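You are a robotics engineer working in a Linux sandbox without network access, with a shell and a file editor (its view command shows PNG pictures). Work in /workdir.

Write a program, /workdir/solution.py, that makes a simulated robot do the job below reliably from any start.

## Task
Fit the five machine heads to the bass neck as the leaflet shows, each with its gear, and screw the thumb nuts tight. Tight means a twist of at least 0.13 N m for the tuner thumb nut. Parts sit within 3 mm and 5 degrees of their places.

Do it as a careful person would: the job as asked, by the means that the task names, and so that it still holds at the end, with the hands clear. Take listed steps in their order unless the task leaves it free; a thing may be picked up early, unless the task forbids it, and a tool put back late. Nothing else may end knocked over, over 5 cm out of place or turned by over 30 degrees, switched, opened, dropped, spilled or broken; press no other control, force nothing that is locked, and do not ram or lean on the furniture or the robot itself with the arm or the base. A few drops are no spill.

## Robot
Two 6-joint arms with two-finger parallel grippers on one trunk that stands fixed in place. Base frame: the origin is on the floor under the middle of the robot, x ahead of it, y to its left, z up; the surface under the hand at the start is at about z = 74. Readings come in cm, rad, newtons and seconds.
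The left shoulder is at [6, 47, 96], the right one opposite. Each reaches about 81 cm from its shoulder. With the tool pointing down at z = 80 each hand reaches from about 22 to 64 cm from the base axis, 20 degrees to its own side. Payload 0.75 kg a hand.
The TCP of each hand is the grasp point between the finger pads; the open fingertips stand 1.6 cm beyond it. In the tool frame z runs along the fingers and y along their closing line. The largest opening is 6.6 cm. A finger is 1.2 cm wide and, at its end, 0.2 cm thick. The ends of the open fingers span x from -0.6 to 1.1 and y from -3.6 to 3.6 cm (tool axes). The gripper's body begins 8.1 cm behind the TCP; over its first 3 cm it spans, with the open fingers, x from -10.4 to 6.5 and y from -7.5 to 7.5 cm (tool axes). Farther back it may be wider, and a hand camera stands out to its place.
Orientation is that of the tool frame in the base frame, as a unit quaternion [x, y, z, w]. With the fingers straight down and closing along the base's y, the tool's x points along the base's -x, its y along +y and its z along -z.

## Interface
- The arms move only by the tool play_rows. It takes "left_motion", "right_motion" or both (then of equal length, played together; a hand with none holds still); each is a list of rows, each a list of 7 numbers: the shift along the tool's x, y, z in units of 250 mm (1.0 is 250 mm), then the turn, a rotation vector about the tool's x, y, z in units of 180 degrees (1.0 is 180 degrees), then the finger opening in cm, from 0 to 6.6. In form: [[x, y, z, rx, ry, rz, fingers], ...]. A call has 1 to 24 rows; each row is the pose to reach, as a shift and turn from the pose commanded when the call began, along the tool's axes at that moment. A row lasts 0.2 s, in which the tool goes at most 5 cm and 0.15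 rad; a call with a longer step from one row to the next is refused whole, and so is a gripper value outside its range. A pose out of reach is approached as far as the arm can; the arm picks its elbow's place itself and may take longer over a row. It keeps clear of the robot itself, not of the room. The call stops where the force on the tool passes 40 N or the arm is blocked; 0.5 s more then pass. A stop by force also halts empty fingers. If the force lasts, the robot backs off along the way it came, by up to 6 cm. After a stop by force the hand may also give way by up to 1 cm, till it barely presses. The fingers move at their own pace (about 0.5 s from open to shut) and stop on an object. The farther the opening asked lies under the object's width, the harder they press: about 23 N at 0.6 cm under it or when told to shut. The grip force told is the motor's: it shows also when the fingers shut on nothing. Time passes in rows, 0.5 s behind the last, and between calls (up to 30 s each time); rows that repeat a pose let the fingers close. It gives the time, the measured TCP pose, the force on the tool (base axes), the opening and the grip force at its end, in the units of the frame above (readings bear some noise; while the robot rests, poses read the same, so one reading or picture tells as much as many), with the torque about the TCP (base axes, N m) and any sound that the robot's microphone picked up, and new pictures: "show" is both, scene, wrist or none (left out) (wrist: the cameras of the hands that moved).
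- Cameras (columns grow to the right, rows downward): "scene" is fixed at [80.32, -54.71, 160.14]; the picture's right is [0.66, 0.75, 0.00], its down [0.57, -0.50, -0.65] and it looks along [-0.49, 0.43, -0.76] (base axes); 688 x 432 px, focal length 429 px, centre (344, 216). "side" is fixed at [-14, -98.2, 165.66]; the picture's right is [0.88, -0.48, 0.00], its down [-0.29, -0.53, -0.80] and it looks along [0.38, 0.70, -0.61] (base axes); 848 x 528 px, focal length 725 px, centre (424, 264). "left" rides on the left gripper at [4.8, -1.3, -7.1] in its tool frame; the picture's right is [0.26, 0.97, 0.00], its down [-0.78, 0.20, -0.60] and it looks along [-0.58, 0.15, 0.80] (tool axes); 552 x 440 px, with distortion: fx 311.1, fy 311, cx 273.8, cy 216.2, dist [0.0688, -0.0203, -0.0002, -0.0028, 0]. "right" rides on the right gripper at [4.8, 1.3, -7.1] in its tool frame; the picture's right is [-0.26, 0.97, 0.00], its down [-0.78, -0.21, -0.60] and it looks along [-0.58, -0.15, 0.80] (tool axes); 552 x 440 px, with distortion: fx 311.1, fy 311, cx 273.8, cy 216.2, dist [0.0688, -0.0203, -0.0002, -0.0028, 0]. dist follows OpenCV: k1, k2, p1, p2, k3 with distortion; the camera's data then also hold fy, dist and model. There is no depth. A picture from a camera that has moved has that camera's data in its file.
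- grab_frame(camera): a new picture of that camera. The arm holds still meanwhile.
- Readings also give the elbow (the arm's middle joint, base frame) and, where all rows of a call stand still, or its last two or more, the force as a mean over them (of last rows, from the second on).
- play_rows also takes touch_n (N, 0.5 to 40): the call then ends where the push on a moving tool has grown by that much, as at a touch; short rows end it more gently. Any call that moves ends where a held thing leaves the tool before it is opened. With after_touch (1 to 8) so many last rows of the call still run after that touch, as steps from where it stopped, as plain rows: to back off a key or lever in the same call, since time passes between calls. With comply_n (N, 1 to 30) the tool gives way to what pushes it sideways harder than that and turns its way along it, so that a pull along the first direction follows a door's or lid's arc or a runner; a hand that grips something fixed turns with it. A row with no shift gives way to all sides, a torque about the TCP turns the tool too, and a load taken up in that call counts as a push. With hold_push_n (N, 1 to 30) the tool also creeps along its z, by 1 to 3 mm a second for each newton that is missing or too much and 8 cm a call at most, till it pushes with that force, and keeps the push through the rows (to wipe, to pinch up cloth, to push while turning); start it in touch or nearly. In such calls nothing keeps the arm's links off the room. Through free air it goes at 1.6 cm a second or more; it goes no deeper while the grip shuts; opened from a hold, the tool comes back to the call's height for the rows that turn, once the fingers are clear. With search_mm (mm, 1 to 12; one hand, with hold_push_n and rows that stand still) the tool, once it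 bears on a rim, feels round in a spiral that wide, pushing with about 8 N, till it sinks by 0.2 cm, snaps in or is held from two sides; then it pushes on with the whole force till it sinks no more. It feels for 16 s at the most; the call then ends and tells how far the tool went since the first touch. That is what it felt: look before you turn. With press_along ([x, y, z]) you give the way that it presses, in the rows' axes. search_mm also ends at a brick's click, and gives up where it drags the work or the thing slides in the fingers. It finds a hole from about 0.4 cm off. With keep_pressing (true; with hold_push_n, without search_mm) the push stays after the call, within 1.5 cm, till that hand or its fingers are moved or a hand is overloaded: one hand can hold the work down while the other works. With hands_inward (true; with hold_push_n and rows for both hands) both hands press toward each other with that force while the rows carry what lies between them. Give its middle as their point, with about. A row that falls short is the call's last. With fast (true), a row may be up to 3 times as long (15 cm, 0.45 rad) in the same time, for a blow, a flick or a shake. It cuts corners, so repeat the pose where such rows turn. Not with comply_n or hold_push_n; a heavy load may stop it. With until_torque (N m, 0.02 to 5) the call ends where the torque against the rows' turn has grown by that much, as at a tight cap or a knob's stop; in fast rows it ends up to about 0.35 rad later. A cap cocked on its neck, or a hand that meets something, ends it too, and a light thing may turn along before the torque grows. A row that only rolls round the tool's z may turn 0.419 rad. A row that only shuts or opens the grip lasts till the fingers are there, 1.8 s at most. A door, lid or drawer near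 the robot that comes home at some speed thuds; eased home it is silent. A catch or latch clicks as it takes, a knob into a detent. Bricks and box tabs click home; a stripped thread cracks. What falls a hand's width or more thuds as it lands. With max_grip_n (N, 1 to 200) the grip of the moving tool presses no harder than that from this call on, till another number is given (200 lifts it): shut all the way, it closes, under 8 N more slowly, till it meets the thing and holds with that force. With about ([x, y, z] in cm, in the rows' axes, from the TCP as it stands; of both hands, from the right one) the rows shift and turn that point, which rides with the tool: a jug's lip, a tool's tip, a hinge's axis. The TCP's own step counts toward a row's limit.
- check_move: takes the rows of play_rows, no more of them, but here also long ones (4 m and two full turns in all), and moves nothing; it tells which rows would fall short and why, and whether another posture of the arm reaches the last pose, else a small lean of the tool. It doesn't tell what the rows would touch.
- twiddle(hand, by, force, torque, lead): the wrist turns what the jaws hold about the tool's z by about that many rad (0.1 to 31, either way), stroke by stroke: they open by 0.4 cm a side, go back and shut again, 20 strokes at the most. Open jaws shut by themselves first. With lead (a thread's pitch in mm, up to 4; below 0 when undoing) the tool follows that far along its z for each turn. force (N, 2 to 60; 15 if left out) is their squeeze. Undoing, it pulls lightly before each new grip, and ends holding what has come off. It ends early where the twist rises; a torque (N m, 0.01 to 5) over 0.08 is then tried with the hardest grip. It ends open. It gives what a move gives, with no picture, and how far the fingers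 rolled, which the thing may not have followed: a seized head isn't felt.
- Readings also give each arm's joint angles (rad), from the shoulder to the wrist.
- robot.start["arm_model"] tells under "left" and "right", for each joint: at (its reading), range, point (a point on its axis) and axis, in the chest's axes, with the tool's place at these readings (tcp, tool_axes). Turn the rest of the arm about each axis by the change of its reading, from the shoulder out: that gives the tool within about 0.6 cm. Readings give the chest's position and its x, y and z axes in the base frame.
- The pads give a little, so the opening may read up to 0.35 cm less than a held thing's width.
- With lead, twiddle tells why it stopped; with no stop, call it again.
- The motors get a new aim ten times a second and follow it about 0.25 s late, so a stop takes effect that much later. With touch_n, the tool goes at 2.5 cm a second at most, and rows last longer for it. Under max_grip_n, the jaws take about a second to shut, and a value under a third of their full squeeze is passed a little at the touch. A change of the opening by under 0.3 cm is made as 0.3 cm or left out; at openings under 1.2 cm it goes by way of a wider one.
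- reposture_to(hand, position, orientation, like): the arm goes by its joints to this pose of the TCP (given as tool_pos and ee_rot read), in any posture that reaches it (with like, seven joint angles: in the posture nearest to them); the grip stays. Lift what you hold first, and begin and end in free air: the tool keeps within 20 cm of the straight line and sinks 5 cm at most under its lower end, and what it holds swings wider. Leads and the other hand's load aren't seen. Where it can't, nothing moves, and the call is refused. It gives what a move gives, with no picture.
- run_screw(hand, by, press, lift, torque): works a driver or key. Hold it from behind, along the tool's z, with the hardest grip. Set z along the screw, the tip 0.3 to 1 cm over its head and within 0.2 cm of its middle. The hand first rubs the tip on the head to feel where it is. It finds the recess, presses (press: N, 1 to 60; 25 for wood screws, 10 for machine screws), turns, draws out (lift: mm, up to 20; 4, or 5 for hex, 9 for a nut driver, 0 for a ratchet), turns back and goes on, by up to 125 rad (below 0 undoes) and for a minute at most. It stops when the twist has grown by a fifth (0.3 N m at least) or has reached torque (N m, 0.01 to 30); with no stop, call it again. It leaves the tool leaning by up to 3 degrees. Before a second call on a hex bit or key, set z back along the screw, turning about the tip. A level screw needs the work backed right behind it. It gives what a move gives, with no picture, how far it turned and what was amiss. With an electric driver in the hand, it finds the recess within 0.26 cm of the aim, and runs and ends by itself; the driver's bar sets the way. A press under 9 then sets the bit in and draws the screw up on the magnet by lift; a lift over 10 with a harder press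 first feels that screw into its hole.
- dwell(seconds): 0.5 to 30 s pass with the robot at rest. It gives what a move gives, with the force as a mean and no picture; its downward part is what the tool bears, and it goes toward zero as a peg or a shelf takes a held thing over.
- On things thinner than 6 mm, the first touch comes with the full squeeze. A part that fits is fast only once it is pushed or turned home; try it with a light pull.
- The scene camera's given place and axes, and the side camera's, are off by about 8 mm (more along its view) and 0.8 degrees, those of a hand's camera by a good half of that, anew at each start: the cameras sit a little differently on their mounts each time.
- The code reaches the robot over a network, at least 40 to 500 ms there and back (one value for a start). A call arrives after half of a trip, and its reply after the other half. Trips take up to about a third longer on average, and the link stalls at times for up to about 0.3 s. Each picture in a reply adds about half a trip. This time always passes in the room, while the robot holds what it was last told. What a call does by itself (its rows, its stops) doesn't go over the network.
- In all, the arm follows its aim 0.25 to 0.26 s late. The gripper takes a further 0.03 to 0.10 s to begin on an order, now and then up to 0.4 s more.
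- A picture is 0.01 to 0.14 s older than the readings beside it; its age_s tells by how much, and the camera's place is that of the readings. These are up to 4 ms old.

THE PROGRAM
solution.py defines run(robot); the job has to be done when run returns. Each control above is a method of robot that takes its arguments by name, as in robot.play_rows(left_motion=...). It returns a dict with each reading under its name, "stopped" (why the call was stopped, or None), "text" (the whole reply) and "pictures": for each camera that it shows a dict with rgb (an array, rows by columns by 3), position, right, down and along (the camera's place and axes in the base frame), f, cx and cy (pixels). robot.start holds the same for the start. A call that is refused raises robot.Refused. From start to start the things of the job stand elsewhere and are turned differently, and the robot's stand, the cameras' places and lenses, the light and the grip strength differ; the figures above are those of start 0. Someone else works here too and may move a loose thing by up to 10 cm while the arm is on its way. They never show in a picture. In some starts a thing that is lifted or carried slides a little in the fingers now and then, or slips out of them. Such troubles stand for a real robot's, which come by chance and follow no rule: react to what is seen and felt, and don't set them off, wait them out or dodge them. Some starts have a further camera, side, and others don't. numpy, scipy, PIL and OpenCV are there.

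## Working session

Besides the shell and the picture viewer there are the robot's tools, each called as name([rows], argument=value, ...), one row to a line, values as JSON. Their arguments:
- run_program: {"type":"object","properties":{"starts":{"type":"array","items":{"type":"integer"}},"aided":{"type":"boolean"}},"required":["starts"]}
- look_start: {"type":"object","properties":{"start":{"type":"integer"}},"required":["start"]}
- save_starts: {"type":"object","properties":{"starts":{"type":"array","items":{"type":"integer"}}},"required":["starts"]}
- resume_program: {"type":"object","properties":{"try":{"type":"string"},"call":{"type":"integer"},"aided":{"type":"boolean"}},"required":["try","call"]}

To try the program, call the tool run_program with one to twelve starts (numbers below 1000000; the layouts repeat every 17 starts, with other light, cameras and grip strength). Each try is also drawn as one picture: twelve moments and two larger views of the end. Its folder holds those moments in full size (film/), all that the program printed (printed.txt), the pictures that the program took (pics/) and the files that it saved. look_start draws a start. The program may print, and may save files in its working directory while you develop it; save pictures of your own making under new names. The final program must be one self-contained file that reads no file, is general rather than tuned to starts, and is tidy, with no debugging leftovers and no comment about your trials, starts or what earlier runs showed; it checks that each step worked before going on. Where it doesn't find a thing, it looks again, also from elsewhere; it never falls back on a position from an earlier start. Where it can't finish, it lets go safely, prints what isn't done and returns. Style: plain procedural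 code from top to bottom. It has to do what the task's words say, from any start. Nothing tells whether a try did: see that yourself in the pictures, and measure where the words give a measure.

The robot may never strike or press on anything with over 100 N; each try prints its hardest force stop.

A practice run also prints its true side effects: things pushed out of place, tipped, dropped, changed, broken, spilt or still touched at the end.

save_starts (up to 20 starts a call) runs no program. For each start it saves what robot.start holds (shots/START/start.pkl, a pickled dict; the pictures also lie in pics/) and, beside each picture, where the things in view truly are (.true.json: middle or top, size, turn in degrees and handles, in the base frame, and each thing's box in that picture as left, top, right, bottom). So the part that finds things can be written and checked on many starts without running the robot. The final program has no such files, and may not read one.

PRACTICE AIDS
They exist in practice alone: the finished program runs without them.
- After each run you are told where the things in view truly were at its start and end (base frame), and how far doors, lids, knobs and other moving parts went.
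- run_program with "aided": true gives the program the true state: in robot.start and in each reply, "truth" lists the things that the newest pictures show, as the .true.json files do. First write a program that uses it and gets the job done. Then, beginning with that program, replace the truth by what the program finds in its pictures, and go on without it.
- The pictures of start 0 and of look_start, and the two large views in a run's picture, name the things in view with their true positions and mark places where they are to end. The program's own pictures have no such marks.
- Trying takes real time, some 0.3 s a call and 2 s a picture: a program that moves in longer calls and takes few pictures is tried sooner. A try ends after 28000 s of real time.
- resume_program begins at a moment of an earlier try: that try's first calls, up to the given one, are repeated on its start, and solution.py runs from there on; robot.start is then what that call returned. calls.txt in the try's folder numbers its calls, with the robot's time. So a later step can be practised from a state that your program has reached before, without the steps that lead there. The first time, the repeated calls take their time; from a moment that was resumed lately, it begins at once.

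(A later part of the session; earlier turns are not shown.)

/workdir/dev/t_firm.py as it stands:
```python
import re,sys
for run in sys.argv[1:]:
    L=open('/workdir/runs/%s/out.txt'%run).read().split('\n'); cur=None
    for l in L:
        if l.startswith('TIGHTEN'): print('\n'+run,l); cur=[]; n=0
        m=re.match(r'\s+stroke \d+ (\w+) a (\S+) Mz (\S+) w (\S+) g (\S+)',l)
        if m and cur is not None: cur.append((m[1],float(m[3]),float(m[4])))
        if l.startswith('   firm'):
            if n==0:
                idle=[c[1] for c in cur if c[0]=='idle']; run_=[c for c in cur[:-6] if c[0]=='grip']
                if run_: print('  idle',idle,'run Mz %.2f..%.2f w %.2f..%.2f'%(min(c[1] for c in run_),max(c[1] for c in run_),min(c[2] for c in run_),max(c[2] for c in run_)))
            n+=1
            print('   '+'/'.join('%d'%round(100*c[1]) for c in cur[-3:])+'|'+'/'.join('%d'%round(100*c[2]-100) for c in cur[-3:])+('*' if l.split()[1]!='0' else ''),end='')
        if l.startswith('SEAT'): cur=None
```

run_program(starts=[102,103,105,106,107,108,109,111,112,113,114,115])

```text
start 102: the program ran to its end; ended at 2801 s after 1217 calls; force stops 0; side effects: none; picture: runs/055_start102/film.png
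truly, at the start (base frame, cm): machine head middle [43.2, 39.9, 75.2], turned 135.0 degrees; tuner gear middle [36.9, -21.0, 76.4], turned -90.0 degrees; machine head middle [50.1, 26.8, 76.5], turned 110.0 degrees; tuner gear middle [36.9, -26.6, 76.4], turned -90.0 degrees; machine head middle [34.9, 2.4, 76.5], turned -120.0 degrees; tuner gear middle [36.9, -32.2, 76.4], turned -90.0 degrees; machine head middle [34.3, 33.2, 75.6], turned -36.0 degrees; tuner gear middle [36.9, -37.8, 76.4], turned -90.0 degrees; machine head middle [37.0, 16.7, 76.5], turned 176.0 degrees; tuner gear middle [36.9, -43.4, 76.4], turned -90.0 degrees; tuner thumb nut middle [36.4, -9.4, 75.8], turned -165.0 degrees; tuner thumb nut middle [53.8, -21.8, 75.8], turned 47.0 degrees; tuner thumb nut middle [29.3, -8.7, 75.8], turned 109.0 degrees; tuner thumb nut middle [43.0, -35.1, 75.8], turned -118.0 degrees; tuner thumb nut middle [43.1, -48.1, 75.8], turned -50.0 degrees; neck work board middle [43.1, -17.5, 76.3], turned -90.0 degrees
truly, at the end (base frame, cm): machine head middle [42.5, 2.7, 78.4], turned -94.0 degrees; tuner gear middle [49.4, -0.2, 79.7], turned -18.0 degrees; machine head middle [42.4, -8.9, 78.4], turned -93.0 degrees; tuner gear middle [49.3, -6.0, 79.7], turned 46.0 degrees; machine head middle [52.1, 0.7, 78.4], turned 88.0 degrees; tuner gear middle [45.2, -8.0, 79.7], turned -30.0 degrees; machine head middle [42.5, -3.1, 78.4], turned -93.0 degrees; tuner gear middle [45.2, -2.2, 79.7], turned -102.0 degrees; machine head middle [52.1, -5.1, 78.4], turned 87.0 degrees; tuner gear middle [45.2, 3.6, 79.7], turned -89.0 degrees; tuner thumb nut middle [49.4, -0.2, 80.6], turned 168.0 degrees; tuner thumb nut middle [45.2, -8.0, 80.6], turned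 1.0 degrees; tuner thumb nut middle [49.3, -6.0, 80.6], turned -13.0 degrees; tuner thumb nut middle [45.2, -2.2, 80.6], turned -100.0 degrees; tuner thumb nut middle [45.2, 3.6, 80.6], turned 36.0 degrees; bass neck middle [46.9, -31.0, 77.9], turned -90.0 degrees
All five machine heads are on, each with its gear and a tight thumb nut.

start 103: the program ran to its end; ended at 4511 s after 1742 calls; force stops 1, the hardest at 40 N; side effects: none; picture: runs/055_start103/film.png
truly, at the start (base frame, cm): machine head middle [49.2, 39.5, 75.8], turned 169.0 degrees; tuner gear middle [36.9, -16.0, 76.4], turned -90.0 degrees; machine head middle [43.4, 29.1, 76.3], turned 175.0 degrees; tuner gear middle [36.9, -21.6, 76.4], turned -90.0 degrees; machine head middle [34.1, 13.3, 76.5], turned 101.0 degrees; tuner gear middle [36.9, -27.2, 76.4], turned -90.0 degrees; machine head middle [40.0, 38.9, 77.6], turned -88.0 degrees; tuner gear middle [36.9, -32.8, 76.4], turned -90.0 degrees; machine head middle [28.9, 24.8, 76.5], turned -52.0 degrees; tuner gear middle [36.9, -38.4, 76.4], turned -90.0 degrees; tuner thumb nut middle [57.4, -7.6, 75.8], turned 101.0 degrees; tuner thumb nut middle [28.0, -19.4, 75.8], turned -179.0 degrees; tuner thumb nut middle [37.7, -11.6, 75.8], turned 51.0 degrees; tuner thumb nut middle [54.0, -12.9, 75.8], turned -73.0 degrees; tuner thumb nut middle [31.5, -45.9, 75.8], turned 30.0 degrees; bass neck middle [46.8, -25.9, 77.9], turned -90.0 degrees
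truly, at the end (base frame, cm): machine head middle [42.4, 2.1, 78.4], turned -93.0 degrees; tuner gear middle [45.2, -2.8, 79.7], turned -124.0 degrees; machine head middle [42.4, -3.7, 78.4], turned -93.0 degrees; tuner gear middle [45.2, 8.8, 79.7], turned -21.0 degrees; machine head middle [52.0, 0.1, 78.4], turned 87.0 degrees; tuner gear middle [49.3, 5.0, 79.7], turned 4.0 degrees; machine head middle [42.4, 7.9, 78.4], turned -93.0 degrees; tuner gear middle [49.3, -0.8, 79.7], turned 26.0 degrees; machine head middle [52.1, 5.9, 78.4], turned 87.0 degrees; tuner gear middle [45.2, 3.0, 79.7], turned -76.0 degrees; tuner thumb nut middle [49.3, 5.0, 80.6], turned 51.0 degrees; tuner thumb nut middle [45.2, 3.0, 80.6], turned 23.0 degrees; tuner thumb nut middle [49.3, -0.8, 80.6], turned 75.0 degrees; tuner thumb nut middle [45.2, -2.8, 80.6], turned 4.0 degrees; tuner thumb nut middle [45.2, 8.8, 80.6], turned -32.0 degrees; bass neck middle [46.9, -25.8, 77.9], turned -90.0 degrees
All five machine heads are on, each with its gear and a tight thumb nut.

start 105: the program ran to its end; ended at 3102 s after 1345 calls; force stops 0; side effects: none; picture: runs/055_start105/film.png
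truly, at the start (base frame, cm): machine head middle [59.9, 33.4, 75.1], turned -103.0 degrees; tuner gear middle [41.9, -26.0, 76.4], turned -90.0 degrees; machine head middle [57.4, 18.3, 77.9], turned -90.0 degrees; tuner gear middle [41.9, -31.6, 76.4], turned -90.0 degrees; machine head middle [57.4, 11.1, 77.9], turned -90.0 degrees; tuner gear middle [41.9, -37.2, 76.4], turned -90.0 degrees; machine head middle [39.2, 35.9, 75.2], turned 49.0 degrees; tuner gear middle [41.9, -42.8, 76.4], turned -90.0 degrees; machine head middle [35.9, -10.1, 76.5], turned -151.0 degrees; tuner gear middle [41.9, -48.4, 76.4], turned -90.0 degrees; tuner thumb nut middle [59.7, -29.1, 75.8], turned -138.0 degrees; tuner thumb nut middle [47.6, -28.2, 75.8], turned 107.0 degrees; tuner thumb nut middle [42.2, -17.8, 75.8], turned -64.0 degrees; tuner thumb nut middle [35.7, -45.7, 75.8], turned 98.0 degrees; tuner thumb nut middle [29.5, -39.0, 74.5], turned 42.0 degrees; bass neck middle [51.8, -35.9, 77.9], turned -90.0 degrees
truly, at the end (base frame, cm): machine head middle [47.4, -7.9, 78.4], turned -93.0 degrees; tuner gear middle [50.2, -1.2, 79.7], turned 78.0 degrees; machine head middle [47.4, -13.7, 78.4], turned -93.0 degrees; tuner gear middle [54.3, -5.0, 79.7], turned -121.0 degrees; machine head middle [57.0, -9.9, 78.4], turned 87.0 degrees; tuner gear middle [54.3, -10.8, 79.7], turned -104.0 degrees; machine head middle [47.4, -2.1, 78.4], turned -93.0 degrees; tuner gear middle [50.2, -12.8, 79.7], turned -29.0 degrees; machine head middle [57.1, -4.1, 78.4], turned 87.0 degrees; tuner gear middle [50.2, -7.0, 79.7], turned 35.0 degrees; tuner thumb nut middle [50.2, -12.8, 80.6], turned -180.0 degrees; tuner thumb nut middle [54.3, -10.8, 80.6],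 turned 117.0 degrees; tuner thumb nut middle [54.3, -5.0, 80.6], turned -131.0 degrees; tuner thumb nut middle [50.2, -1.2, 80.6], turned 56.0 degrees; tuner thumb nut middle [50.2, -7.0, 80.6], turned -115.0 degrees; bass neck middle [51.9, -35.8, 77.9], turned -90.0 degrees
All five machine heads are on, each with its gear and a tight thumb nut.

start 106: the program ran to its end; ended at 4282 s after 1560 calls; force stops 1, the hardest at 40 N; side effects: none; picture: runs/055_start106/film.png
truly, at the start (base frame, cm): machine head middle [56.4, 47.1, 75.0], turned -118.0 degrees; tuner gear middle [41.9, -11.0, 76.4], turned -90.0 degrees; machine head middle [57.3, 33.3, 77.6], turned 83.0 degrees; tuner gear middle [41.9, -16.6, 76.4], turned -90.0 degrees; machine head middle [34.0, 12.4, 76.5], turned 88.0 degrees; tuner gear middle [41.9, -22.2, 76.4], turned -90.0 degrees; machine head middle [33.0, 42.0, 75.8], turned -131.0 degrees; tuner gear middle [41.9, -27.8, 76.4], turned -90.0 degrees; machine head middle [34.0, 30.4, 76.5], turned 102.0 degrees; tuner gear middle [41.9, -33.4, 76.4], turned -90.0 degrees; tuner thumb nut middle [40.9, -5.1, 75.8], turned -99.0 degrees; tuner thumb nut middle [47.7, -14.9, 75.8], turned 33.0 degrees; tuner thumb nut middle [35.8, -27.0, 75.8], turned 139.0 degrees; tuner thumb nut middle [34.3, 1.0, 75.8], turned -166.0 degrees; tuner thumb nut middle [41.9, -37.7, 75.8], turned 153.0 degrees; bass neck middle [51.8, -20.9, 77.9], turned -90.0 degrees
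truly, at the end (base frame, cm): machine head middle [47.4, 7.0, 78.4], turned -93.0 degrees; tuner gear middle [50.2, 2.0, 79.7], turned -45.0 degrees; machine head middle [57.0, 10.7, 78.4], turned 87.0 degrees; tuner gear middle [54.3, 9.9, 79.7], turned -109.0 degrees; machine head middle [47.4, 1.2, 78.4], turned -93.0 degrees; tuner gear middle [54.3, 4.1, 79.7], turned 57.0 degrees; machine head middle [57.0, 5.0, 78.4], turned 88.0 degrees; tuner gear middle [50.1, 13.7, 79.7], turned -169.0 degrees; machine head middle [47.4, 12.8, 78.4], turned -93.0 degrees; tuner gear middle [50.2, 7.9, 79.7], turned -108.0 degrees; tuner thumb nut middle [54.3, 9.8, 80.6], turned -97.0 degrees; tuner thumb nut middle [50.2, 2.0, 80.6], turned 48.0 degrees; tuner thumb nut middle [50.2, 7.9, 80.6], turned 72.0 degrees; tuner thumb nut middle [54.3, 4.1, 80.6], turned -136.0 degrees; tuner thumb nut middle [50.2, 13.7, 80.6], turned 84.0 degrees; bass neck middle [51.9, -20.9, 77.9], turned -90.0 degrees
All five machine heads are on, each with its gear and a tight thumb nut.

start 107: the program ran to its end; ended at 3017 s after 1248 calls; force stops 0; side effects: none; picture: runs/055_start107/film.png
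truly, at the start (base frame, cm): machine head middle [50.9, 43.9, 75.1], turned -163.0 degrees; tuner gear middle [31.9, -16.0, 76.4], turned -90.0 degrees; machine head middle [36.8, 23.4, 76.5], turned -111.0 degrees; tuner gear middle [31.9, -21.6, 76.4], turned -90.0 degrees; machine head middle [48.3, 23.0, 77.8], turned 135.0 degrees; tuner gear middle [31.9, -27.2, 76.4], turned -90.0 degrees; machine head middle [33.2, 47.3, 75.2], turned 74.0 degrees; tuner gear middle [31.9, -32.8, 76.4], turned -90.0 degrees; machine head middle [22.3, 6.4, 75.8], turned -121.0 degrees; tuner gear middle [31.9, -38.4, 76.4], turned -90.0 degrees; tuner thumb nut middle [27.0, -5.8, 75.8], turned 24.0 degrees; tuner thumb nut middle [36.9, -22.9, 75.8], turned -174.0 degrees; tuner thumb nut middle [47.4, -12.4, 75.8], turned -123.0 degrees; tuner thumb nut middle [26.4, -14.4, 75.8], turned 69.0 degrees; tuner thumb nut middle [28.0, -40.3, 75.8], turned -95.0 degrees; bass neck middle [41.8, -25.9, 77.9], turned -90.0 degrees
truly, at the end (base frame, cm): machine head middle [37.4, 2.1, 78.4], turned -92.0 degrees; tuner gear middle [44.2, 5.0, 79.7], turned 35.0 degrees; machine head middle [37.4, -3.7, 78.4], turned -93.0 degrees; tuner gear middle [44.2, -0.9, 79.7], turned 115.0 degrees; machine head middle [47.0, 0.1, 78.4], turned 87.0 degrees; tuner gear middle [40.2, 8.8, 79.7], turned 95.0 degrees; machine head middle [37.4, 7.9, 78.4], turned -93.0 degrees; tuner gear middle [40.1, -2.8, 79.7], turned -31.0 degrees; machine head middle [47.0, 5.8, 78.4], turned 87.0 degrees; tuner gear middle [40.2, 3.0, 79.7], turned -111.0 degrees; tuner thumb nut middle [44.2, -0.8, 80.6], turned -140.0 degrees; tuner thumb nut middle [40.1, 3.0, 80.6], turned -130.0 degrees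; tuner thumb nut middle [44.2, 4.9, 80.6], turned -90.0 degrees; tuner thumb nut middle [40.1, -2.8, 80.6], turned 47.0 degrees; tuner thumb nut middle [40.1, 8.8, 80.6], turned -167.0 degrees; bass neck middle [41.9, -25.8, 77.9], turned -90.0 degrees
All five machine heads are on, each with its gear and a tight thumb nut.

start 108: the program ran to its end; ended at 3616 s after 1401 calls; force stops 0; side effects: none; picture: runs/055_start108/film.png
truly, at the start (base frame, cm): machine head middle [59.8, 35.4, 77.5], turned -56.0 degrees; tuner gear middle [41.9, -21.0, 76.4], turned -90.0 degrees; machine head middle [50.9, 22.4, 76.5], turned 179.0 degrees; tuner gear middle [41.9, -26.6, 76.4], turned -90.0 degrees; machine head middle [33.5, 11.0, 76.5], turned 128.0 degrees; tuner gear middle [41.9, -32.2, 76.4], turned -90.0 degrees; machine head middle [40.1, 39.3, 75.1], turned -129.0 degrees; tuner gear middle [41.9, -37.8, 76.4], turned -90.0 degrees; machine head middle [37.8, 24.3, 76.5], turned -122.0 degrees; tuner gear middle [41.9, -43.4, 76.4], turned -90.0 degrees; tuner thumb nut middle [40.9, -11.9, 75.8], turned 49.0 degrees; tuner thumb nut middle [57.0, -24.4, 75.8], turned 122.0 degrees; tuner thumb nut middle [56.0, -20.6, 75.8], turned -19.0 degrees; tuner thumb nut middle [29.9, -38.2, 74.5], turned 15.0 degrees; tuner thumb nut middle [36.1, -48.1, 75.8], turned 105.0 degrees; neck work board middle [48.1, -17.5, 76.3], turned -90.0 degrees
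truly, at the end (base frame, cm): machine head middle [47.4, -3.1, 78.4], turned -93.0 degrees; tuner gear middle [54.3, -0.1, 79.7], turned -107.0 degrees; machine head middle [57.0, -5.1, 78.4], turned 87.0 degrees; tuner gear middle [54.3, -6.1, 79.7], turned -32.0 degrees; machine head middle [57.0, 0.8, 78.4], turned 89.0 degrees; tuner gear middle [50.1, -8.0, 79.7], turned -33.0 degrees; machine head middle [47.4, 2.7, 78.4], turned -93.0 degrees; tuner gear middle [50.1, -2.2, 79.7], turned 63.0 degrees; machine head middle [47.4, -8.9, 78.4], turned -93.0 degrees; tuner gear middle [50.2, 3.6, 79.7], turned 110.0 degrees; tuner thumb nut middle [54.3, -0.2, 80.6], turned 26.0 degrees; tuner thumb nut middle [50.1, -8.0, 80.6], turned -151.0 degrees; tuner thumb nut middle [54.2, -6.0, 80.6], turned 84.0 degrees; tuner thumb nut middle [50.1, -2.2, 80.6], turned 44.0 degrees; tuner thumb nut middle [50.2, 3.6, 80.6], turned 22.0 degrees; bass neck middle [51.9, -31.0, 77.9], turned -90.0 degrees
All five machine heads are on, each with its gear and a tight thumb nut.

start 109: the program ran to its end; ended at 3386 s after 1444 calls; force stops 0; side effects: none; picture: runs/055_start109/film.png
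truly, at the start (base frame, cm): machine head middle [56.5, 40.7, 75.7], turned -108.0 degrees; tuner gear middle [46.9, -16.0, 76.4], turned -90.0 degrees; machine head middle [62.4, 28.2, 77.9], turned -90.0 degrees; tuner gear middle [46.9, -21.6, 76.4], turned -90.0 degrees; machine head middle [65.1, 18.8, 77.8], turned 95.0 degrees; tuner gear middle [46.9, -27.2, 76.4], turned -90.0 degrees; machine head middle [46.3, 37.3, 77.6], turned 58.0 degrees; tuner gear middle [46.9, -32.8, 76.4], turned -90.0 degrees; machine head middle [35.2, 25.8, 75.8], turned 147.0 degrees; tuner gear middle [46.9, -38.4, 76.4], turned -90.0 degrees; tuner thumb nut middle [49.5, -9.4, 75.8], turned 64.0 degrees; tuner thumb nut middle [52.1, -19.7, 75.8], turned 111.0 degrees; tuner thumb nut middle [53.4, -29.5, 75.8], turned 171.0 degrees; tuner thumb nut middle [51.2, -5.8, 75.8], turned -107.0 degrees; tuner thumb nut middle [48.2, -46.1, 75.8], turned 124.0 degrees; neck work board middle [53.1, -12.5, 76.3], turned -90.0 degrees
truly, at the end (base frame, cm): machine head middle [52.5, 2.0, 78.4], turned -93.0 degrees; tuner gear middle [59.4, 4.8, 79.7], turned -52.0 degrees; machine head middle [62.1, -0.1, 78.4], turned 87.0 degrees; tuner gear middle [59.3, -1.0, 79.7], turned -23.0 degrees; machine head middle [62.1, 5.7, 78.4], turned 87.0 degrees; tuner gear middle [55.2, -3.0, 79.7], turned 29.0 degrees; machine head middle [52.5, 7.7, 78.4], turned -93.0 degrees; tuner gear middle [55.3, 2.8, 79.7], turned 8.0 degrees; machine head middle [52.4, -3.9, 78.4], turned -93.0 degrees; tuner gear middle [55.2, 8.7, 79.7], turned 51.0 degrees; tuner thumb nut middle [59.3, 4.8, 80.6], turned 138.0 degrees; tuner thumb nut middle [59.3, -1.0, 80.6], turned 172.0 degrees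; tuner thumb nut middle [55.2, 2.8, 80.6], turned -162.0 degrees; tuner thumb nut middle [55.2, -3.0, 80.6], turned 79.0 degrees; tuner thumb nut middle [55.2, 8.6, 80.6], turned 112.0 degrees; bass neck middle [56.9, -25.9, 77.9], turned -90.0 degrees
All five machine heads are on, each with its gear and a tight thumb nut.

start 111: the program ran to its end; ended at 4431 s after 1908 calls; force stops 0; side effects: none; picture: runs/055_start111/film.png
truly, at the start (base frame, cm): machine head middle [62.2, 44.7, 75.2], turned 29.0 degrees; tuner gear middle [41.9, -16.0, 76.4], turned -90.0 degrees; machine head middle [57.4, 28.2, 77.9], turned -90.0 degrees; tuner gear middle [41.9, -21.6, 76.4], turned -90.0 degrees; machine head middle [57.4, 21.0, 77.9], turned -90.0 degrees; tuner gear middle [41.9, -27.2, 76.4], turned -90.0 degrees; machine head middle [44.0, 46.0, 75.2], turned 58.0 degrees; tuner gear middle [41.9, -32.8, 76.4], turned -90.0 degrees; machine head middle [40.8, 21.9, 76.5], turned -149.0 degrees; tuner gear middle [41.9, -38.4, 76.4], turned -90.0 degrees; tuner thumb nut middle [59.9, -5.3, 75.8], turned -117.0 degrees; tuner thumb nut middle [43.1, -10.2, 75.8], turned -81.0 degrees; tuner thumb nut middle [41.3, -2.0, 75.8], turned 147.0 degrees; tuner thumb nut middle [56.3, -27.4, 75.8], turned -75.0 degrees; tuner thumb nut middle [37.8, -45.0, 75.8], turned 66.0 degrees; neck work board middle [48.1, -12.5, 76.3], turned -90.0 degrees
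truly, at the end (base frame, cm): machine head middle [57.1, 5.8, 78.4], turned 87.0 degrees; tuner gear middle [54.3, 5.0, 79.7], turned -111.0 degrees; machine head middle [57.1, 0.0, 78.4], turned 87.0 degrees; tuner gear middle [54.3, -0.8, 79.7], turned 106.0 degrees; machine head middle [47.4, -3.7, 78.4], turned -93.0 degrees; tuner gear middle [50.2, -2.9, 79.7], turned -159.0 degrees; machine head middle [47.5, 7.9, 78.4], turned -94.0 degrees; tuner gear middle [50.2, 3.0, 79.7], turned -88.0 degrees; machine head middle [47.5, 2.1, 78.4], turned -93.0 degrees; tuner gear middle [50.2, 8.7, 79.7], turned -148.0 degrees; tuner thumb nut middle [54.3, -0.9, 80.6], turned 140.0 degrees; tuner thumb nut middle [50.2, -2.9, 80.6], turned 138.0 degrees; tuner thumb nut middle [54.3, 4.9, 80.6], turned 94.0 degrees; tuner thumb nut middle [50.2, 3.0, 80.6], turned 44.0 degrees; tuner thumb nut middle [50.2, 8.8, 80.6], turned 76.0 degrees; bass neck middle [51.9, -25.8, 77.9], turned -90.0 degrees
All five machine heads are on, each with its gear and a tight thumb nut.

start 112: the program ran to its end; ended at 4085 s after 1539 calls; force stops 0; side effects: none; picture: runs/055_start112/film.png
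truly, at the start (base frame, cm): machine head middle [57.6, 49.7, 75.2], turned 123.0 degrees; tuner gear middle [41.9, -11.0, 76.4], turned -90.0 degrees; machine head middle [34.9, 31.3, 76.5], turned -54.0 degrees; tuner gear middle [41.9, -16.6, 76.4], turned -90.0 degrees; machine head middle [56.2, 23.7, 77.6], turned 95.0 degrees; tuner gear middle [41.9, -22.2, 76.4], turned -90.0 degrees; machine head middle [45.7, 49.6, 75.2], turned 148.0 degrees; tuner gear middle [41.9, -27.8, 76.4], turned -90.0 degrees; machine head middle [32.5, 10.7, 75.8], turned -126.0 degrees; tuner gear middle [41.9, -33.4, 76.4], turned -90.0 degrees; tuner thumb nut middle [29.6, -4.5, 74.5], turned 60.0 degrees; tuner thumb nut middle [29.9, 2.6, 74.8], turned -94.0 degrees; tuner thumb nut middle [31.9, -20.9, 75.8], turned 47.0 degrees; tuner thumb nut middle [59.0, -6.9, 75.8], turned -168.0 degrees; tuner thumb nut middle [32.1, -40.3, 75.8], turned -61.0 degrees; bass neck middle [51.8, -20.9, 77.9], turned -90.0 degrees
truly, at the end (base frame, cm): machine head middle [47.2, 13.0, 78.4], turned -93.0 degrees; tuner gear middle [54.1, 10.1, 79.7], turned -120.0 degrees; machine head middle [47.2, 1.3, 78.4], turned -92.0 degrees; tuner gear middle [54.1, 4.3, 79.7], turned 1.0 degrees; machine head middle [56.8, 11.0, 78.4], turned 87.0 degrees; tuner gear middle [50.0, 2.2, 79.7], turned 19.0 degrees; machine head middle [47.2, 7.1, 78.4], turned -93.0 degrees; tuner gear middle [50.0, 8.0, 79.7], turned -14.0 degrees; machine head middle [56.8, 5.2, 78.4], turned 88.0 degrees; tuner gear middle [49.9, 13.9, 79.7], turned -84.0 degrees; tuner thumb nut middle [50.0, 2.2, 80.6], turned -5.0 degrees; tuner thumb nut middle [54.1, 4.3, 80.6], turned 89.0 degrees; tuner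 thumb nut middle [50.0, 8.1, 80.6], turned -18.0 degrees; tuner thumb nut middle [54.1, 10.1, 80.6], turned 102.0 degrees; tuner thumb nut middle [50.0, 13.9, 80.6], turned -62.0 degrees; bass neck middle [51.8, -20.7, 77.9], turned -90.0 degrees
All five machine heads are on, each with its gear and a tight thumb nut.

start 113: the program ran to its end; ended at 3680 s after 1351 calls; force stops 0; side effects: none; picture: runs/055_start113/film.png
truly, at the start (base frame, cm): machine head middle [58.3, 38.5, 75.0], turned -142.0 degrees; tuner gear middle [41.9, -21.0, 76.4], turned -90.0 degrees; machine head middle [56.2, 20.6, 76.5], turned 131.0 degrees; tuner gear middle [41.9, -26.6, 76.4], turned -90.0 degrees; machine head middle [36.1, 2.7, 76.5], turned 42.0 degrees; tuner gear middle [41.9, -32.2, 76.4], turned -90.0 degrees; machine head middle [48.7, 37.4, 75.8], turned 164.0 degrees; tuner gear middle [41.9, -37.8, 76.4], turned -90.0 degrees; machine head middle [35.4, 15.1, 76.5], turned 176.0 degrees; tuner gear middle [41.9, -43.4, 76.4], turned -90.0 degrees; tuner thumb nut middle [41.1, -11.7, 75.8], turned 43.0 degrees; tuner thumb nut middle [46.5, -29.1, 75.8], turned 78.0 degrees; tuner thumb nut middle [58.3, -18.1, 75.8], turned 56.0 degrees; tuner thumb nut middle [31.9, -24.1, 75.8], turned 167.0 degrees; tuner thumb nut middle [45.7, -42.8, 75.8], turned -156.0 degrees; neck work board middle [48.1, -17.5, 76.3], turned -90.0 degrees
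truly, at the end (base frame, cm): machine head middle [47.4, 3.0, 78.4], turned -94.0 degrees; tuner gear middle [54.4, 0.0, 79.7], turned 180.0 degrees; machine head middle [57.0, -4.8, 78.4], turned 87.0 degrees; tuner gear middle [54.3, -5.8, 79.7], turned -179.0 degrees; machine head middle [57.1, 1.0, 78.4], turned 88.0 degrees; tuner gear middle [50.2, -7.7, 79.7], turned 21.0 degrees; machine head middle [47.4, -2.8, 78.4], turned -93.0 degrees; tuner gear middle [50.2, -1.9, 79.7], turned 62.0 degrees; machine head middle [47.4, -8.6, 78.4], turned -93.0 degrees; tuner gear middle [50.2, 3.8, 79.7], turned 66.0 degrees; tuner thumb nut middle [54.3, 0.0, 80.6], turned 94.0 degrees; tuner thumb nut middle [50.2, 3.9, 80.6], turned 169.0 degrees; tuner thumb nut middle [54.3, -5.7, 80.6], turned 84.0 degrees; tuner thumb nut middle [50.2, -7.7, 80.6], turned 35.0 degrees; tuner thumb nut middle [50.2, -1.9, 80.6], turned 170.0 degrees; bass neck middle [51.9, -30.7, 77.9], turned -90.0 degrees
All five machine heads are on, each with its gear and a tight thumb nut.

start 114: the program ran to its end; ended at 3640 s after 1639 calls; force stops 0; side effects: none; picture: runs/055_start114/film.png
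truly, at the start (base frame, cm): machine head middle [69.2, 42.3, 75.2], turned 17.0 degrees; tuner gear middle [51.9, -21.0, 76.4], turned -90.0 degrees; machine head middle [48.4, 9.6, 76.5], turned 156.0 degrees; tuner gear middle [51.9, -26.6, 76.4], turned -90.0 degrees; machine head middle [39.7, 15.3, 75.8], turned 133.0 degrees; tuner gear middle [51.9, -32.2, 76.4], turned -90.0 degrees; machine head middle [52.9, 37.4, 75.2], turned 47.0 degrees; tuner gear middle [51.9, -37.8, 76.4], turned -90.0 degrees; machine head middle [43.5, 25.4, 75.7], turned 58.0 degrees; tuner gear middle [51.9, -43.4, 76.4], turned -90.0 degrees; tuner thumb nut middle [41.8, -30.8, 75.8], turned -133.0 degrees; tuner thumb nut middle [68.3, -12.0, 75.8], turned 106.0 degrees; tuner thumb nut middle [55.8, -23.3, 75.8], turned -131.0 degrees; tuner thumb nut middle [42.6, -35.2, 75.8], turned -13.0 degrees; tuner thumb nut middle [44.7, -48.7, 75.8], turned -107.0 degrees; neck work board middle [58.1, -17.5, 76.3], turned -90.0 degrees
truly, at the end (base frame, cm): machine head middle [57.5, 2.9, 78.4], turned -93.0 degrees; tuner gear middle [64.4, -0.1, 79.7], turned -123.0 degrees; machine head middle [67.1, 0.9, 78.4], turned 87.0 degrees; tuner gear middle [64.3, -5.9, 79.7], turned -3.0 degrees; machine head middle [67.1, -4.9, 78.4], turned 87.0 degrees; tuner gear middle [60.2, -7.8, 79.7], turned 14.0 degrees; machine head middle [57.5, -2.9, 78.4], turned -93.0 degrees; tuner gear middle [60.3, -2.0, 79.7], turned 57.0 degrees; machine head middle [57.5, -8.7, 78.4], turned -93.0 degrees; tuner gear middle [60.3, 3.8, 79.7], turned 34.0 degrees; tuner thumb nut middle [60.2, -7.8, 80.6], turned -23.0 degrees; tuner thumb nut middle [64.4, -0.1, 80.6], turned 137.0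 degrees; tuner thumb nut middle [64.3, -5.9, 80.6], turned -68.0 degrees; tuner thumb nut middle [60.2, -2.0, 80.6], turned 109.0 degrees; tuner thumb nut middle [60.3, 3.8, 80.6], turned 86.0 degrees; bass neck middle [61.9, -30.8, 77.9], turned -90.0 degrees
All five machine heads are on, each with its gear and a tight thumb nut.

start 115: the program ran to its end; ended at 3557 s after 1457 calls; force stops 0; side effects: none; picture: runs/055_start115/film.png
truly, at the start (base frame, cm): machine head middle [58.4, 49.4, 75.5], turned -7.0 degrees; tuner gear middle [36.9, -6.0, 76.4], turned -90.0 degrees; machine head middle [44.8, 42.6, 76.3], turned 160.0 degrees; tuner gear middle [36.9, -11.6, 76.4], turned -90.0 degrees; machine head middle [52.2, 28.8, 77.6], turned 94.0 degrees; tuner gear middle [36.9, -17.2, 76.4], turned -90.0 degrees; machine head middle [43.9, 54.3, 75.2], turned 22.0 degrees; tuner gear middle [36.9, -22.8, 76.4], turned -90.0 degrees; machine head middle [34.4, 27.8, 76.5], turned 58.0 degrees; tuner gear middle [36.9, -28.4, 76.4], turned -90.0 degrees; tuner thumb nut middle [56.0, -7.9, 75.8], turned 78.0 degrees; tuner thumb nut middle [31.6, 2.8, 75.8], turned -145.0 degrees; tuner thumb nut middle [27.3, -19.5, 75.8], turned -148.0 degrees; tuner thumb nut middle [53.8, -0.9, 75.8], turned 148.0 degrees; tuner thumb nut middle [27.9, -28.9, 75.8], turned -16.0 degrees; bass neck middle [46.8, -15.9, 77.9], turned -90.0 degrees
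truly, at the end (base frame, cm): machine head middle [42.5, 17.7, 78.4], turned -94.0 degrees; tuner gear middle [49.4, 14.8, 79.7], turned -99.0 degrees; machine head middle [42.4, 6.1, 78.4], turned -93.0 degrees; tuner gear middle [49.3, 8.9, 79.7], turned -122.0 degrees; machine head middle [52.1, 15.8, 78.4], turned 89.0 degrees; tuner gear middle [45.2, 7.0, 79.7], turned 126.0 degrees; machine head middle [42.5, 11.9, 78.4], turned -93.0 degrees; tuner gear middle [45.2, 12.8, 79.7], turned 15.0 degrees; machine head middle [52.1, 9.9, 78.4], turned 87.0 degrees; tuner gear middle [45.2, 18.6, 79.7], turned -36.0 degrees; tuner thumb nut middle [45.2, 7.0, 80.6], turned 128.0 degrees; tuner thumb nut middle [49.3, 9.0, 80.6], turned -18.0 degrees; tuner thumb nut middle [45.2, 12.8, 80.6], turned -71.0 degrees; tuner thumb nut middle [49.4, 14.7, 80.6], turned 15.0 degrees; tuner thumb nut middle [45.2, 18.6, 80.6], turned -47.0 degrees; bass neck middle [46.9, -16.0, 77.9], turned -90.0 degrees
All five machine heads are on, each with its gear and a tight thumb nut.
```

```bash
cd /workdir; cat dev/sum.sh; for r in runs/055_*; do echo "== $r"; grep -E '^Trying|^And then|^While|^Skipped|  ! |BUG|UNCOVER|SHOVE|Traceback' $r/out.txt | cut -c1-170 | sed 's/[0-9]\+ play_rows//' | sort | uniq -c | sort -rn; done
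```

```text
#!/bin/bash
for r in "$@"; do echo "== $r"; grep -E "^(PLAN|SEAT|TIGHTEN|IN|CLEAR|UNCOVER|SHOVE|Trying|And then|While|Skipped|  !|checkpoint|Giving|END|Trace|   hangs)" /workdir/runs/$r/out.txt | sed -e 's/machine head/head/; s/thumb nut/nut/; s/  */ /g; s/\.0 / /g' | cut -c1-140; done
== runs/055_start102
== runs/055_start103
     21 Trying again: no gear lies where one was seen
      3 Trying again: the gear no longer lies where it was seen
      1 Trying again: the right hand was stopped: stopped in row 8 (right hand): the force on the tool passed its limit at 40 N (the readings are from after the stop); the comman
      1 Trying again: the right hand was stopped: stopped in row 7 (right hand): the held thing left the tool; the commanded pose is now the measured one
      1 Trying again: the right hand was stopped: stopped in row 5 (right hand): the held thing left the tool; the commanded pose is now the measured one
      1 Trying again: the machine head sits too crooked in the fingers
      1   !  right joints allow a turn about the tool's z of: [4.538, -1.396] | stops so far: 1, the hardest at 40 N | stopped in row 8 (right hand): the force on th
      1   !  right joints allow a turn about the tool's z of: [4.189, -1.745] | stops so far: 1, the hardest at 40 N | stopped in row 5 (right hand): the held thing 
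      1   !  right joints allow a turn about the tool's z of: [0.873, -5.061] | stopped in row 7 (right hand): the held thing left the tool; the commanded pose is no
== runs/055_start105
      6 Trying again: no gear lies where one was seen
      1 Trying again: no machine head lies where one was seen
== runs/055_start106
      3 Trying again: no hand can get hold of the gear
      2 Trying again: the machine head sits too crooked in the fingers
      1 Trying again: the machine head doesn't go in
      1 Trying again: the left hand was stopped: stopped in row 5 (left hand): the force on the tool passed its limit at 40 N (the readings are from after the stop); the commande
      1 Trying again: no machine head lies where one was seen
      1   !  left joints allow a turn about the tool's z of: [5.76, -0.349] | stops so far: 1, the hardest at 40 N | stopped in row 5 (left hand): the force on the t
== runs/055_start107
      2 Trying again: no gear lies where one was seen
      1 Trying again: no machine head lies where one was seen
== runs/055_start108
      1 Trying again: the right hand was stopped: stopped in row 4 (right hand): the held thing left the tool; the commanded pose is now the measured one
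      1 Trying again: the machine head sits too crooked in the fingers
      1 Trying again: the machine head has slipped in the fingers
      1 Trying again: no machine head lies where one was seen
      1   !  right joints allow a turn about the tool's z of: [2.269, -3.665] | stopped in row 4 (right hand): the held thing left the tool; the commanded pose is no
== runs/055_start109
      1 Trying again: the left hand was stopped: stopped in row 4 (left hand): the held thing left the tool; the commanded pose is now the measured one
      1 Trying again: no machine head lies where one was seen
      1   !  left joints allow a turn about the tool's z of: [2.443, -3.491] | stopped in row 4 (left hand): the held thing left the tool; the commanded pose is now 
== runs/055_start111
      4 Trying again: the machine head sits too crooked in the fingers
      3 Trying again: no machine head lies where one was seen
      1 Trying again: the right hand was stopped: stopped in row 4 (right hand): the held thing left the tool; the commanded pose is now the measured one
      1 Trying again: the right hand was stopped: stopped in row 10 (right hand): the held thing left the tool; the commanded pose is now the measured one
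      1 Trying again: the right hand was stopped: out of reach
      1 Trying again: the machine head has slipped in the fingers
      1 Trying again: the machine head doesn't sit right
      1 Trying again: the left hand was stopped: stopped in row 6 (left hand): the held thing left the tool; the commanded pose is now the measured one
      1 Trying again: the left hand was stopped: stopped in row 4 (left hand): the held thing left the tool; the commanded pose is now the measured one
      1   !  right joints allow a turn about the tool's z of: [4.538, -1.396] | stopped in row 4 (right hand): the held thing left the tool; the commanded pose is no
      1   !  right joints allow a turn about the tool's z of: [3.142, -2.793] | stopped in row 10 (right hand): the held thing left the tool; the commanded pose is n
      1   !  right hand out of reach, approached as far as the arm can: row 1 (row 1: joint 2 at its end (1 is at the shoulder); short by 0.7 cm and 0.0 rad) | right
      1   !  left joints allow a turn about the tool's z of: [2.793, -3.316] | stopped in row 4 (left hand): the held thing left the tool; the commanded pose is now
      1   !  left joints allow a turn about the tool's z of: [0.349, -5.76] | stopped in row 6 (left hand): the held thing left the tool; the commanded pose is now t
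== runs/055_start112
      1 Trying again: the thumb nut doesn't sit right
      1 Trying again: the right hand was stopped: stopped in row 5 (right hand): the held thing left the tool; the commanded pose is now the measured one
      1 Trying again: the machine head sits too crooked in the fingers
      1 Trying again: the left hand was stopped: stopped in row 10 (left hand): the held thing left the tool; the commanded pose is now the measured one
      1 Trying again: no thumb nut lies where one was seen
      1   !  right joints allow a turn about the tool's z of: [5.061, -0.873] | stopped in row 5 (right hand): the held thing left the tool; the commanded pose is no
      1   !  left joints allow a turn about the tool's z of: [0.698, -5.236] | stopped in row 10 (left hand): the held thing left the tool; the commanded pose is now
== runs/055_start113
      2 Trying again: no machine head lies where one was seen
      1 Trying again: the thumb nut no longer lies where it was seen
      1 Trying again: the right hand was stopped: stopped in row 10 (right hand): the held thing left the tool; the commanded pose is now the measured one
      1   !  right joints allow a turn about the tool's z of: [1.047, -5.061] | stopped in row 10 (right hand): the held thing left the tool; the commanded pose is n
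== runs/055_start114
      1 Trying again: the left hand was stopped: stopped in row 10 (left hand): the held thing left the tool; the commanded pose is now the measured one
      1 SHOVE 78 3.8905129431704824 right stud [-10.6  26.2  77. ] [10.6  7.8 83. ] [ -0. -11.   0.]
      1   !  left joints allow a turn about the tool's z of: [0.349, -5.76] | stopped in row 10 (left hand): the held thing left the tool; the commanded pose is now 
== runs/055_start115
      1 Trying again: the machine head doesn't sit right
      1 Trying again: the fingers missed the machine head
```

```bash
cd /workdir && python3 dev/t_firm.py $(ls runs | grep ^055_) 2>&1 | cut -c1-200 | head -90
```

```text
055_start102 TIGHTEN 543 t1099 0 left lean -35.0 half 0.79 cost 0.18
  idle [0.06, 0.02, 0.09, 0.12] run Mz 0.08..0.18 w 1.58..1.58
   8/9/11|68/68/68   9/10/12|68/68/68   9/8/-2|62/62/62   9/8/12|58/58/58   5/5/9|58/58/58   9/17/22|58/58/58   40/22/12|58/68/62*   25/23/11|58/68/65*   31/28/24|58/65/55*
055_start102 TIGHTEN 683 t1457 1 right lean -20.0 half 0.79 cost 0.06
  idle [0.15, 0.07, 0.08, 0.1] run Mz 0.11..0.18 w 1.58..1.58
   8/14/13|68/68/68   10/3/14|68/68/68   10/15/11|65/65/65   9/13/16|58/58/58   13/13/12|58/58/58   16/19/41|58/58/58   35/27/20|62/68/58*   33/17/23|62/65/58*   32/23/18|62/68/58*
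055_start102 TIGHTEN 822 t1805 2 right lean 0.0 half 0.79 cost 0.00
  idle [0.16, 0.07, 0.12, 0.13] run Mz 0.11..0.20 w 1.58..1.68
   18/18/15|68/68/68   12/14/15|68/68/68   21/14/17|65/65/65   15/18/15|65/65/65   15/11/16|58/58/58   17/14/16|58/58/58   26/32/42|58/58/58   34/22/36|68/65/58*   32/22/28|65/65/58*   39/20/35|65/68/
055_start102 TIGHTEN 963 t2156 3 right lean -20.0 half 0.79 cost 0.06
  idle [0.14, 0.09, 0.09, 0.1] run Mz 0.11..0.20 w 1.58..1.58
   10/12/13|68/68/68   8/13/16|68/68/68   8/15/11|68/68/68   12/15/14|68/68/68   9/12/11|68/68/68   13/15/31|62/62/62   26/15/32|65/65/58*   36/21/13|62/68/58*   35/25/13|58/68/58*
055_start102 TIGHTEN 1128 t2562 4 left lean -10.0 half 0.79 cost 0.02
  idle [0.12, 0.11, 0.07, 0.06] run Mz 0.08..0.14 w 1.58..1.58
   9/4/9|68/68/68   10/4/10|68/68/68   7/13/4|65/65/65   9/7/13|62/62/58   5/9/9|58/58/58   13/15/29|58/58/58   40/22/8|58/68/58*   36/25/5|58/68/58*   36/26/10|58/68/62*
055_start103 TIGHTEN 1071 t2672 0 left lean -20.0 half 0.79 cost 0.06
  idle [0.1, 0.11, 0.08, 0.12] run Mz 0.11..0.18 w 1.60..1.60
   14/9/14|68/68/68   13/10/10|68/68/68   13/15/14|68/68/68   12/13/15|64/66/66   15/14/13|62/62/62   16/26/35|60/60/62   20/8/38|66/60/60*   25/15/36|68/64/60*   25/9/37|68/62/60*
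055_start103 TIGHTEN 1210 t3048 1 right lean -28.0 half 0.79 cost 0.14
  idle [0.06, 0.07, 0.04, 0.1] run Mz 0.09..0.26 w 1.60..1.60
   13/9/12|68/68/68   7/11/10|66/66/66   6/8/13|60/60/60   8/11/12|60/60/60   10/11/15|58/58/58   5/11/14|60/58/58   7/8/6|60/60/58   12/8/1|60/60/60   10/10/13|60/60/58   8/9/11|58/58/58   8/8/14|60/
055_start103 TIGHTEN 1376 t3487 2 right lean -10.0 half 0.79 cost 0.03
  idle [0.12, 0.01, 0.14, 0.09] run Mz 0.08..0.18 w 1.60..1.66
   12/12/14|68/68/68   12/11/11|68/68/68   14/10/11|66/66/66   18/18/32|60/60/60   32/12/27|66/66/60*   32/17/25|64/66/60*   35/20/23|64/68/60*
055_start103 TIGHTEN 1505 t3852 3 left lean -10.0 half 0.79 cost 0.02
  idle [0.09, 0.09, 0.11, 0.1] run Mz 0.09..0.15 w 1.60..1.60
   12/13/10|68/68/68   12/8/12|68/68/68   13/9/13|66/66/66   14/9/11|64/64/62   12/13/11|60/60/60   15/17/23|60/60/60   34/32/18|60/66/66*   13/28/20|60/66/66*   11/35/16|60/64/66*
055_start103 TIGHTEN 1655 t4252 4 left lean 0.0 half 0.79 cost 0.00
  idle [0.11, 0.12, 0.18, 0.15] run Mz 0.09..0.18 w 1.60..1.60
   14/10/15|68/68/68   12/16/19|68/68/68   14/15/19|68/68/68   15/23/28|66/66/68   12/37/30|64/60/68*   19/26/33|68/60/66*   20/21/34|68/60/66*
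055_start105 TIGHTEN 686 t1479 0 right lean -28.0 half 0.79 cost 0.18
  idle [0.09, 0.08, 0.07, 0.08] run Mz 0.10..0.15 w 1.59..1.65
   7/11/13|67/67/67   12/7/12|67/67/67   9/8/7|65/65/65   13/11/9|62/62/62   7/9/8|59/59/59   7/10/14|59/59/59   13/28/32|59/59/65*   25/5/36|67/59/62*   23/5/36|67/59/62*
055_start105 TIGHTEN 830 t1831 1 right lean -20.0 half 0.79 cost 0.06
  idle [0.11, 0.06, 0.08, 0.06] run Mz 0.00..0.16 w 1.59..1.59
   5/13/10|67/67/67   8/8/11|67/67/67   6/5/15|67/67/67   12/10/9|65/65/65   9/9/8|62/62/59   7/25/31|59/59/59   31/16/27|65/67/57*   32/22/16|62/67/59*   31/22/12|62/67/59*
055_start105 TIGHTEN 968 t2167 2 right lean 0.0 half 0.79 cost 0.00
  idle [0.13, 0.08, 0.09, 0.12] run Mz 0.05..0.16 w 1.59..1.67
   16/11/5|67/67/67   13/12/7|67/67/67   15/12/10|65/65/65   13/13/12|62/62/62   15/12/11|59/59/59   9/11/13|59/59/59   20/23/40|59/59/62   29/11/36|67/62/62*   36/13/41|67/65/59*   28/10/37|67/65/59*
055_start105 TIGHTEN 1109 t2515 3 right lean -10.0 half 0.79 cost 0.05
  idle [0.06, 0.07, 0.09, 0.08] run Mz 0.07..0.15 w 1.59..1.59
   10/14/11|67/67/67   10/8/12|67/67/67   13/12/10|67/67/67   12/7/7|65/65/65   12/15/15|59/59/59   10/12/17|59/59/59   31/33/20|59/65/67*   9/35/19|59/62/67*   12/28/24|59/62/67*
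055_start105 TIGHTEN 1255 t2858 4 right lean -28.0 half 0.79 cost 0.14
  idle [0.13, 0.07, 0.05, 0.1] run Mz 0.07..0.22 w 1.59..1.67
   5/4/12|67/67/67   10/8/7|65/65/67   7/6/11|65/65/65   10/7/10|59/59/59   10/6/7|59/59/59   8/7/12|59/59/59   15/32/32|59/59/65*   16/5/35|67/59/65*   21/12/31|67/59/62*
055_start106 TIGHTEN 825 t2056 0 left lean -20.0 half 0.79 cost 0.07
  idle [0.09, 0.08, 0.09, 0.1] run Mz 0.07..0.17 w 1.59..1.59
   12/7/14|70/70/70   10/12/16|66/66/66   7/12/11|66/66/66   12/7/8|63/59/59   10/14/11|59/59/59   6/7/21|59/59/59   27/26/16|59/66/66*   0/30/19|59/66/66*   6/31/13|59/63/66*
055_start106 TIGHTEN 968 t2485 1 left lean -35.0 half 0.79 cost 0.21
  idle [0.12, 0.12, 0.1, 0.07] run Mz 0.10..0.19 w 1.59..1.59
   12/9/11|70/70/70   9/7/15|70/70/70   12/5/13|66/66/66   4/10/11|66/63/63   12/7/12|59/59/59   11/18/24|59/59/59   26/14/9|63/70/59*   29/17/6|59/70/59*   30/17/9|59/70/59*
055_start106 TIGHTEN 1111 t2920 2 left lean -28.0 half 0.79 cost 0.12
  idle [0.09, 0.07, 0.05, 0.06] run Mz 0.07..0.17 w 1.59..1.63
   9/10/15|70/70/70   10/10/13|66/66/66   14/12/7|63/63/63   8/12/10|59/59/59   7/8/18|59/59/59   16/27/39|59/59/63   21/4/37|70/59/63*   17/7/37|70/63/63*   23/12/30|66/63/63*   25/5/38|66/63/63   28
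055_start106 TIGHTEN 1305 t3483 3 left lean -10.0 half 0.79 cost 0.03
  idle [0.14, 0.09, 0.07, 0.09] run Mz 0.05..0.13 w 1.59..1.59
   8/5/8|70/70/70   10/9/10|66/66/66   7/11/11|66/66/66   11/8/10|63/63/63   6/8/15|59/59/59   8/11/22|59/59/59   32/32/25|59/63/70*   13/29/17|63/63/70*   13/37/26|63/63/70*
055_start106 TIGHTEN 1478 t3996 4 left lean 0.0 half 0.79 cost 0.00
  idle [0.1, 0.12, 0.09, 0.11] run Mz 0.04..0.18 w 1.59..1.70
   14/7/14|70/70/70   9/7/11|66/66/66   12/13/13|66/66/66   11/21/29|63/63/63   34/26/9|63/70/59*   34/24/8|63/70/59*   25/28/4|63/70/59*
055_start107 TIGHTEN 598 t1282 0 left lean -10.0 half 0.79 cost 0.02
  idle [0.09, 0.09, 0.06, 0.07] run Mz 0.07..0.16 w 1.58..1.60
   8/11/13|69/69/69   11/9/9|67/67/67   14/14/11|66/66/64   13/6/16|60/60/60   6/11/12|58/58/58   14/23/35|58/58/60   28/16/27|67/67/58*   32/14/28|66/67/58*   29/13/22|66/67/58*
055_start107 TIGHTEN 745 t1671 1 right lean -20.0 half 0.79 cost 0.06
  idle [0.14, 0.08, 0.1, 0.1] run Mz 0.02..0.18 w 1.58..1.60
   7/13/13|69/69/69   6/11/11|69/69/69   7/10/12|66/66/66   10/8/14|60/60/60   10/13/11|58/58/58   8/17/32|58/58/60   21/9/31|67/66/60*   28/12/25|66/67/58*   28/17/23|66/67/58*
055_start107 TIGHTEN 880 t2022 2 right lean 0.0 half 0.79 cost 0.00
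  idle [0.12, 0.1, 0.12, 0.13] run Mz 0.11..0.20 w 1.58..1.60
   13/16/16|69/69/69   10/14/14|69/69/69   11/15/13|67/67/67   16/16/14|66/66/66   14/15/8|60/60/60   20/25/37|58/58/60   27/12/32|67/66/60*   26/16/33|67/66/58*   28/15/33|67/66/60*
055_start107 TIGHTEN 1016 t2378 3 left lean 0.0 half 0.79 cost 0.00
  idle [0.12, 0.15, 0.15, 0.13] run Mz 0.11..0.20 w 1.58..1.60
   14/11/11|69/69/69   8/9/13|69/69/69   14/16/12|67/67/67   14/13/16|62/60/60   11/13/14|58/58/58   16/24/30|58/58/60   37/16/14|64/69/60*   34/21/12|62/69/60*   34/19/13|62/69/60*
055_start107 TIGHTEN 1155 t2750 4 left lean 0.0 half 0.79 cost 0.00
  idle [0.12, 0.11, 0.12, 0.14] run Mz 0.10..0.22 w 1.58..1.69
   10/15/16|69/69/69   14/20/16|69/69/69   15/17/21|67/67/67   17/22/14|62/60/60   13/17/17|58/58/58   14/13/18|60/60/58   20/30/30|58/60/67*   23/22/36|69/58/67*   17/13/31|69/58/67*
055_start108 TIGHTEN 701 t1606 0 left lean -41.0 half 0.79 cost 0.47
  idle [0.15, 0.11, 0.09, 0.1] run Mz 0.01..0.20 w 1.56..1.59
   16/8/12|69/69/69   1/10/14|66/66/66   10/11/9|64/64/64   6/6/13|59/59/59   9/12/11|59/59/59   9/7/20|59/59/59   16/21/23|59/61/43*   10/30/17|59/61/46*   11/24/20|59/59/40*
055_start108 TIGHTEN 868 t2070 1 right lean -28.0 half 0.79 cost 0.16
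  idle [0.12, 0.1, 0.12, 0.1] run Mz 0.11..0.20 w 1.59..1.59
   16/12/20|66/69/69   9/11/15|66/64/64   10/12/16|59/59/59   13/12/15|59/59/59   14/12/12|59/59/59   17/18/32|59/59/61   26/11/26|66/66/59*   30/13/28|66/66/59*
055_start108 TIGHTEN 957 t2354 1 right lean -35.0 half 0.79 cost 0.18
   24/14/22|66/66/59*
055_start108 TIGHTEN 1031 t2534 2 right lean -10.0 half 0.79 cost 0.04
  idle [0.14, 0.11, 0.08, 0.12] run Mz 0.08..0.21 w 1.59..1.59
   11/19/13|69/69/69   14/9/12|69/69/69   11/14/8|66/66/66   8/10/14|59/61/61   13/15/14|59/59/59   10/19/28|59/59/59   33/19/6|61/69/64*   28/27/13|59/69/61*   27/28/12|59/69/64*
055_start108 TIGHTEN 1175 t2934 3 right lean -28.0 half 0.79 cost 0.12
  idle [0.13, 0.1, 0.09, 0.12] run Mz 0.14..0.18 w 1.59..1.61
   9/9/14|69/69/69   14/10/16|66/66/66   14/13/14|69/69/69   13/14/14|66/66/66   15/7/16|64/64/64   16/23/33|61/61/61   23/33/33|61/61/64*   29/12/25|66/66/59*   27/16/28|64/66/59*
```

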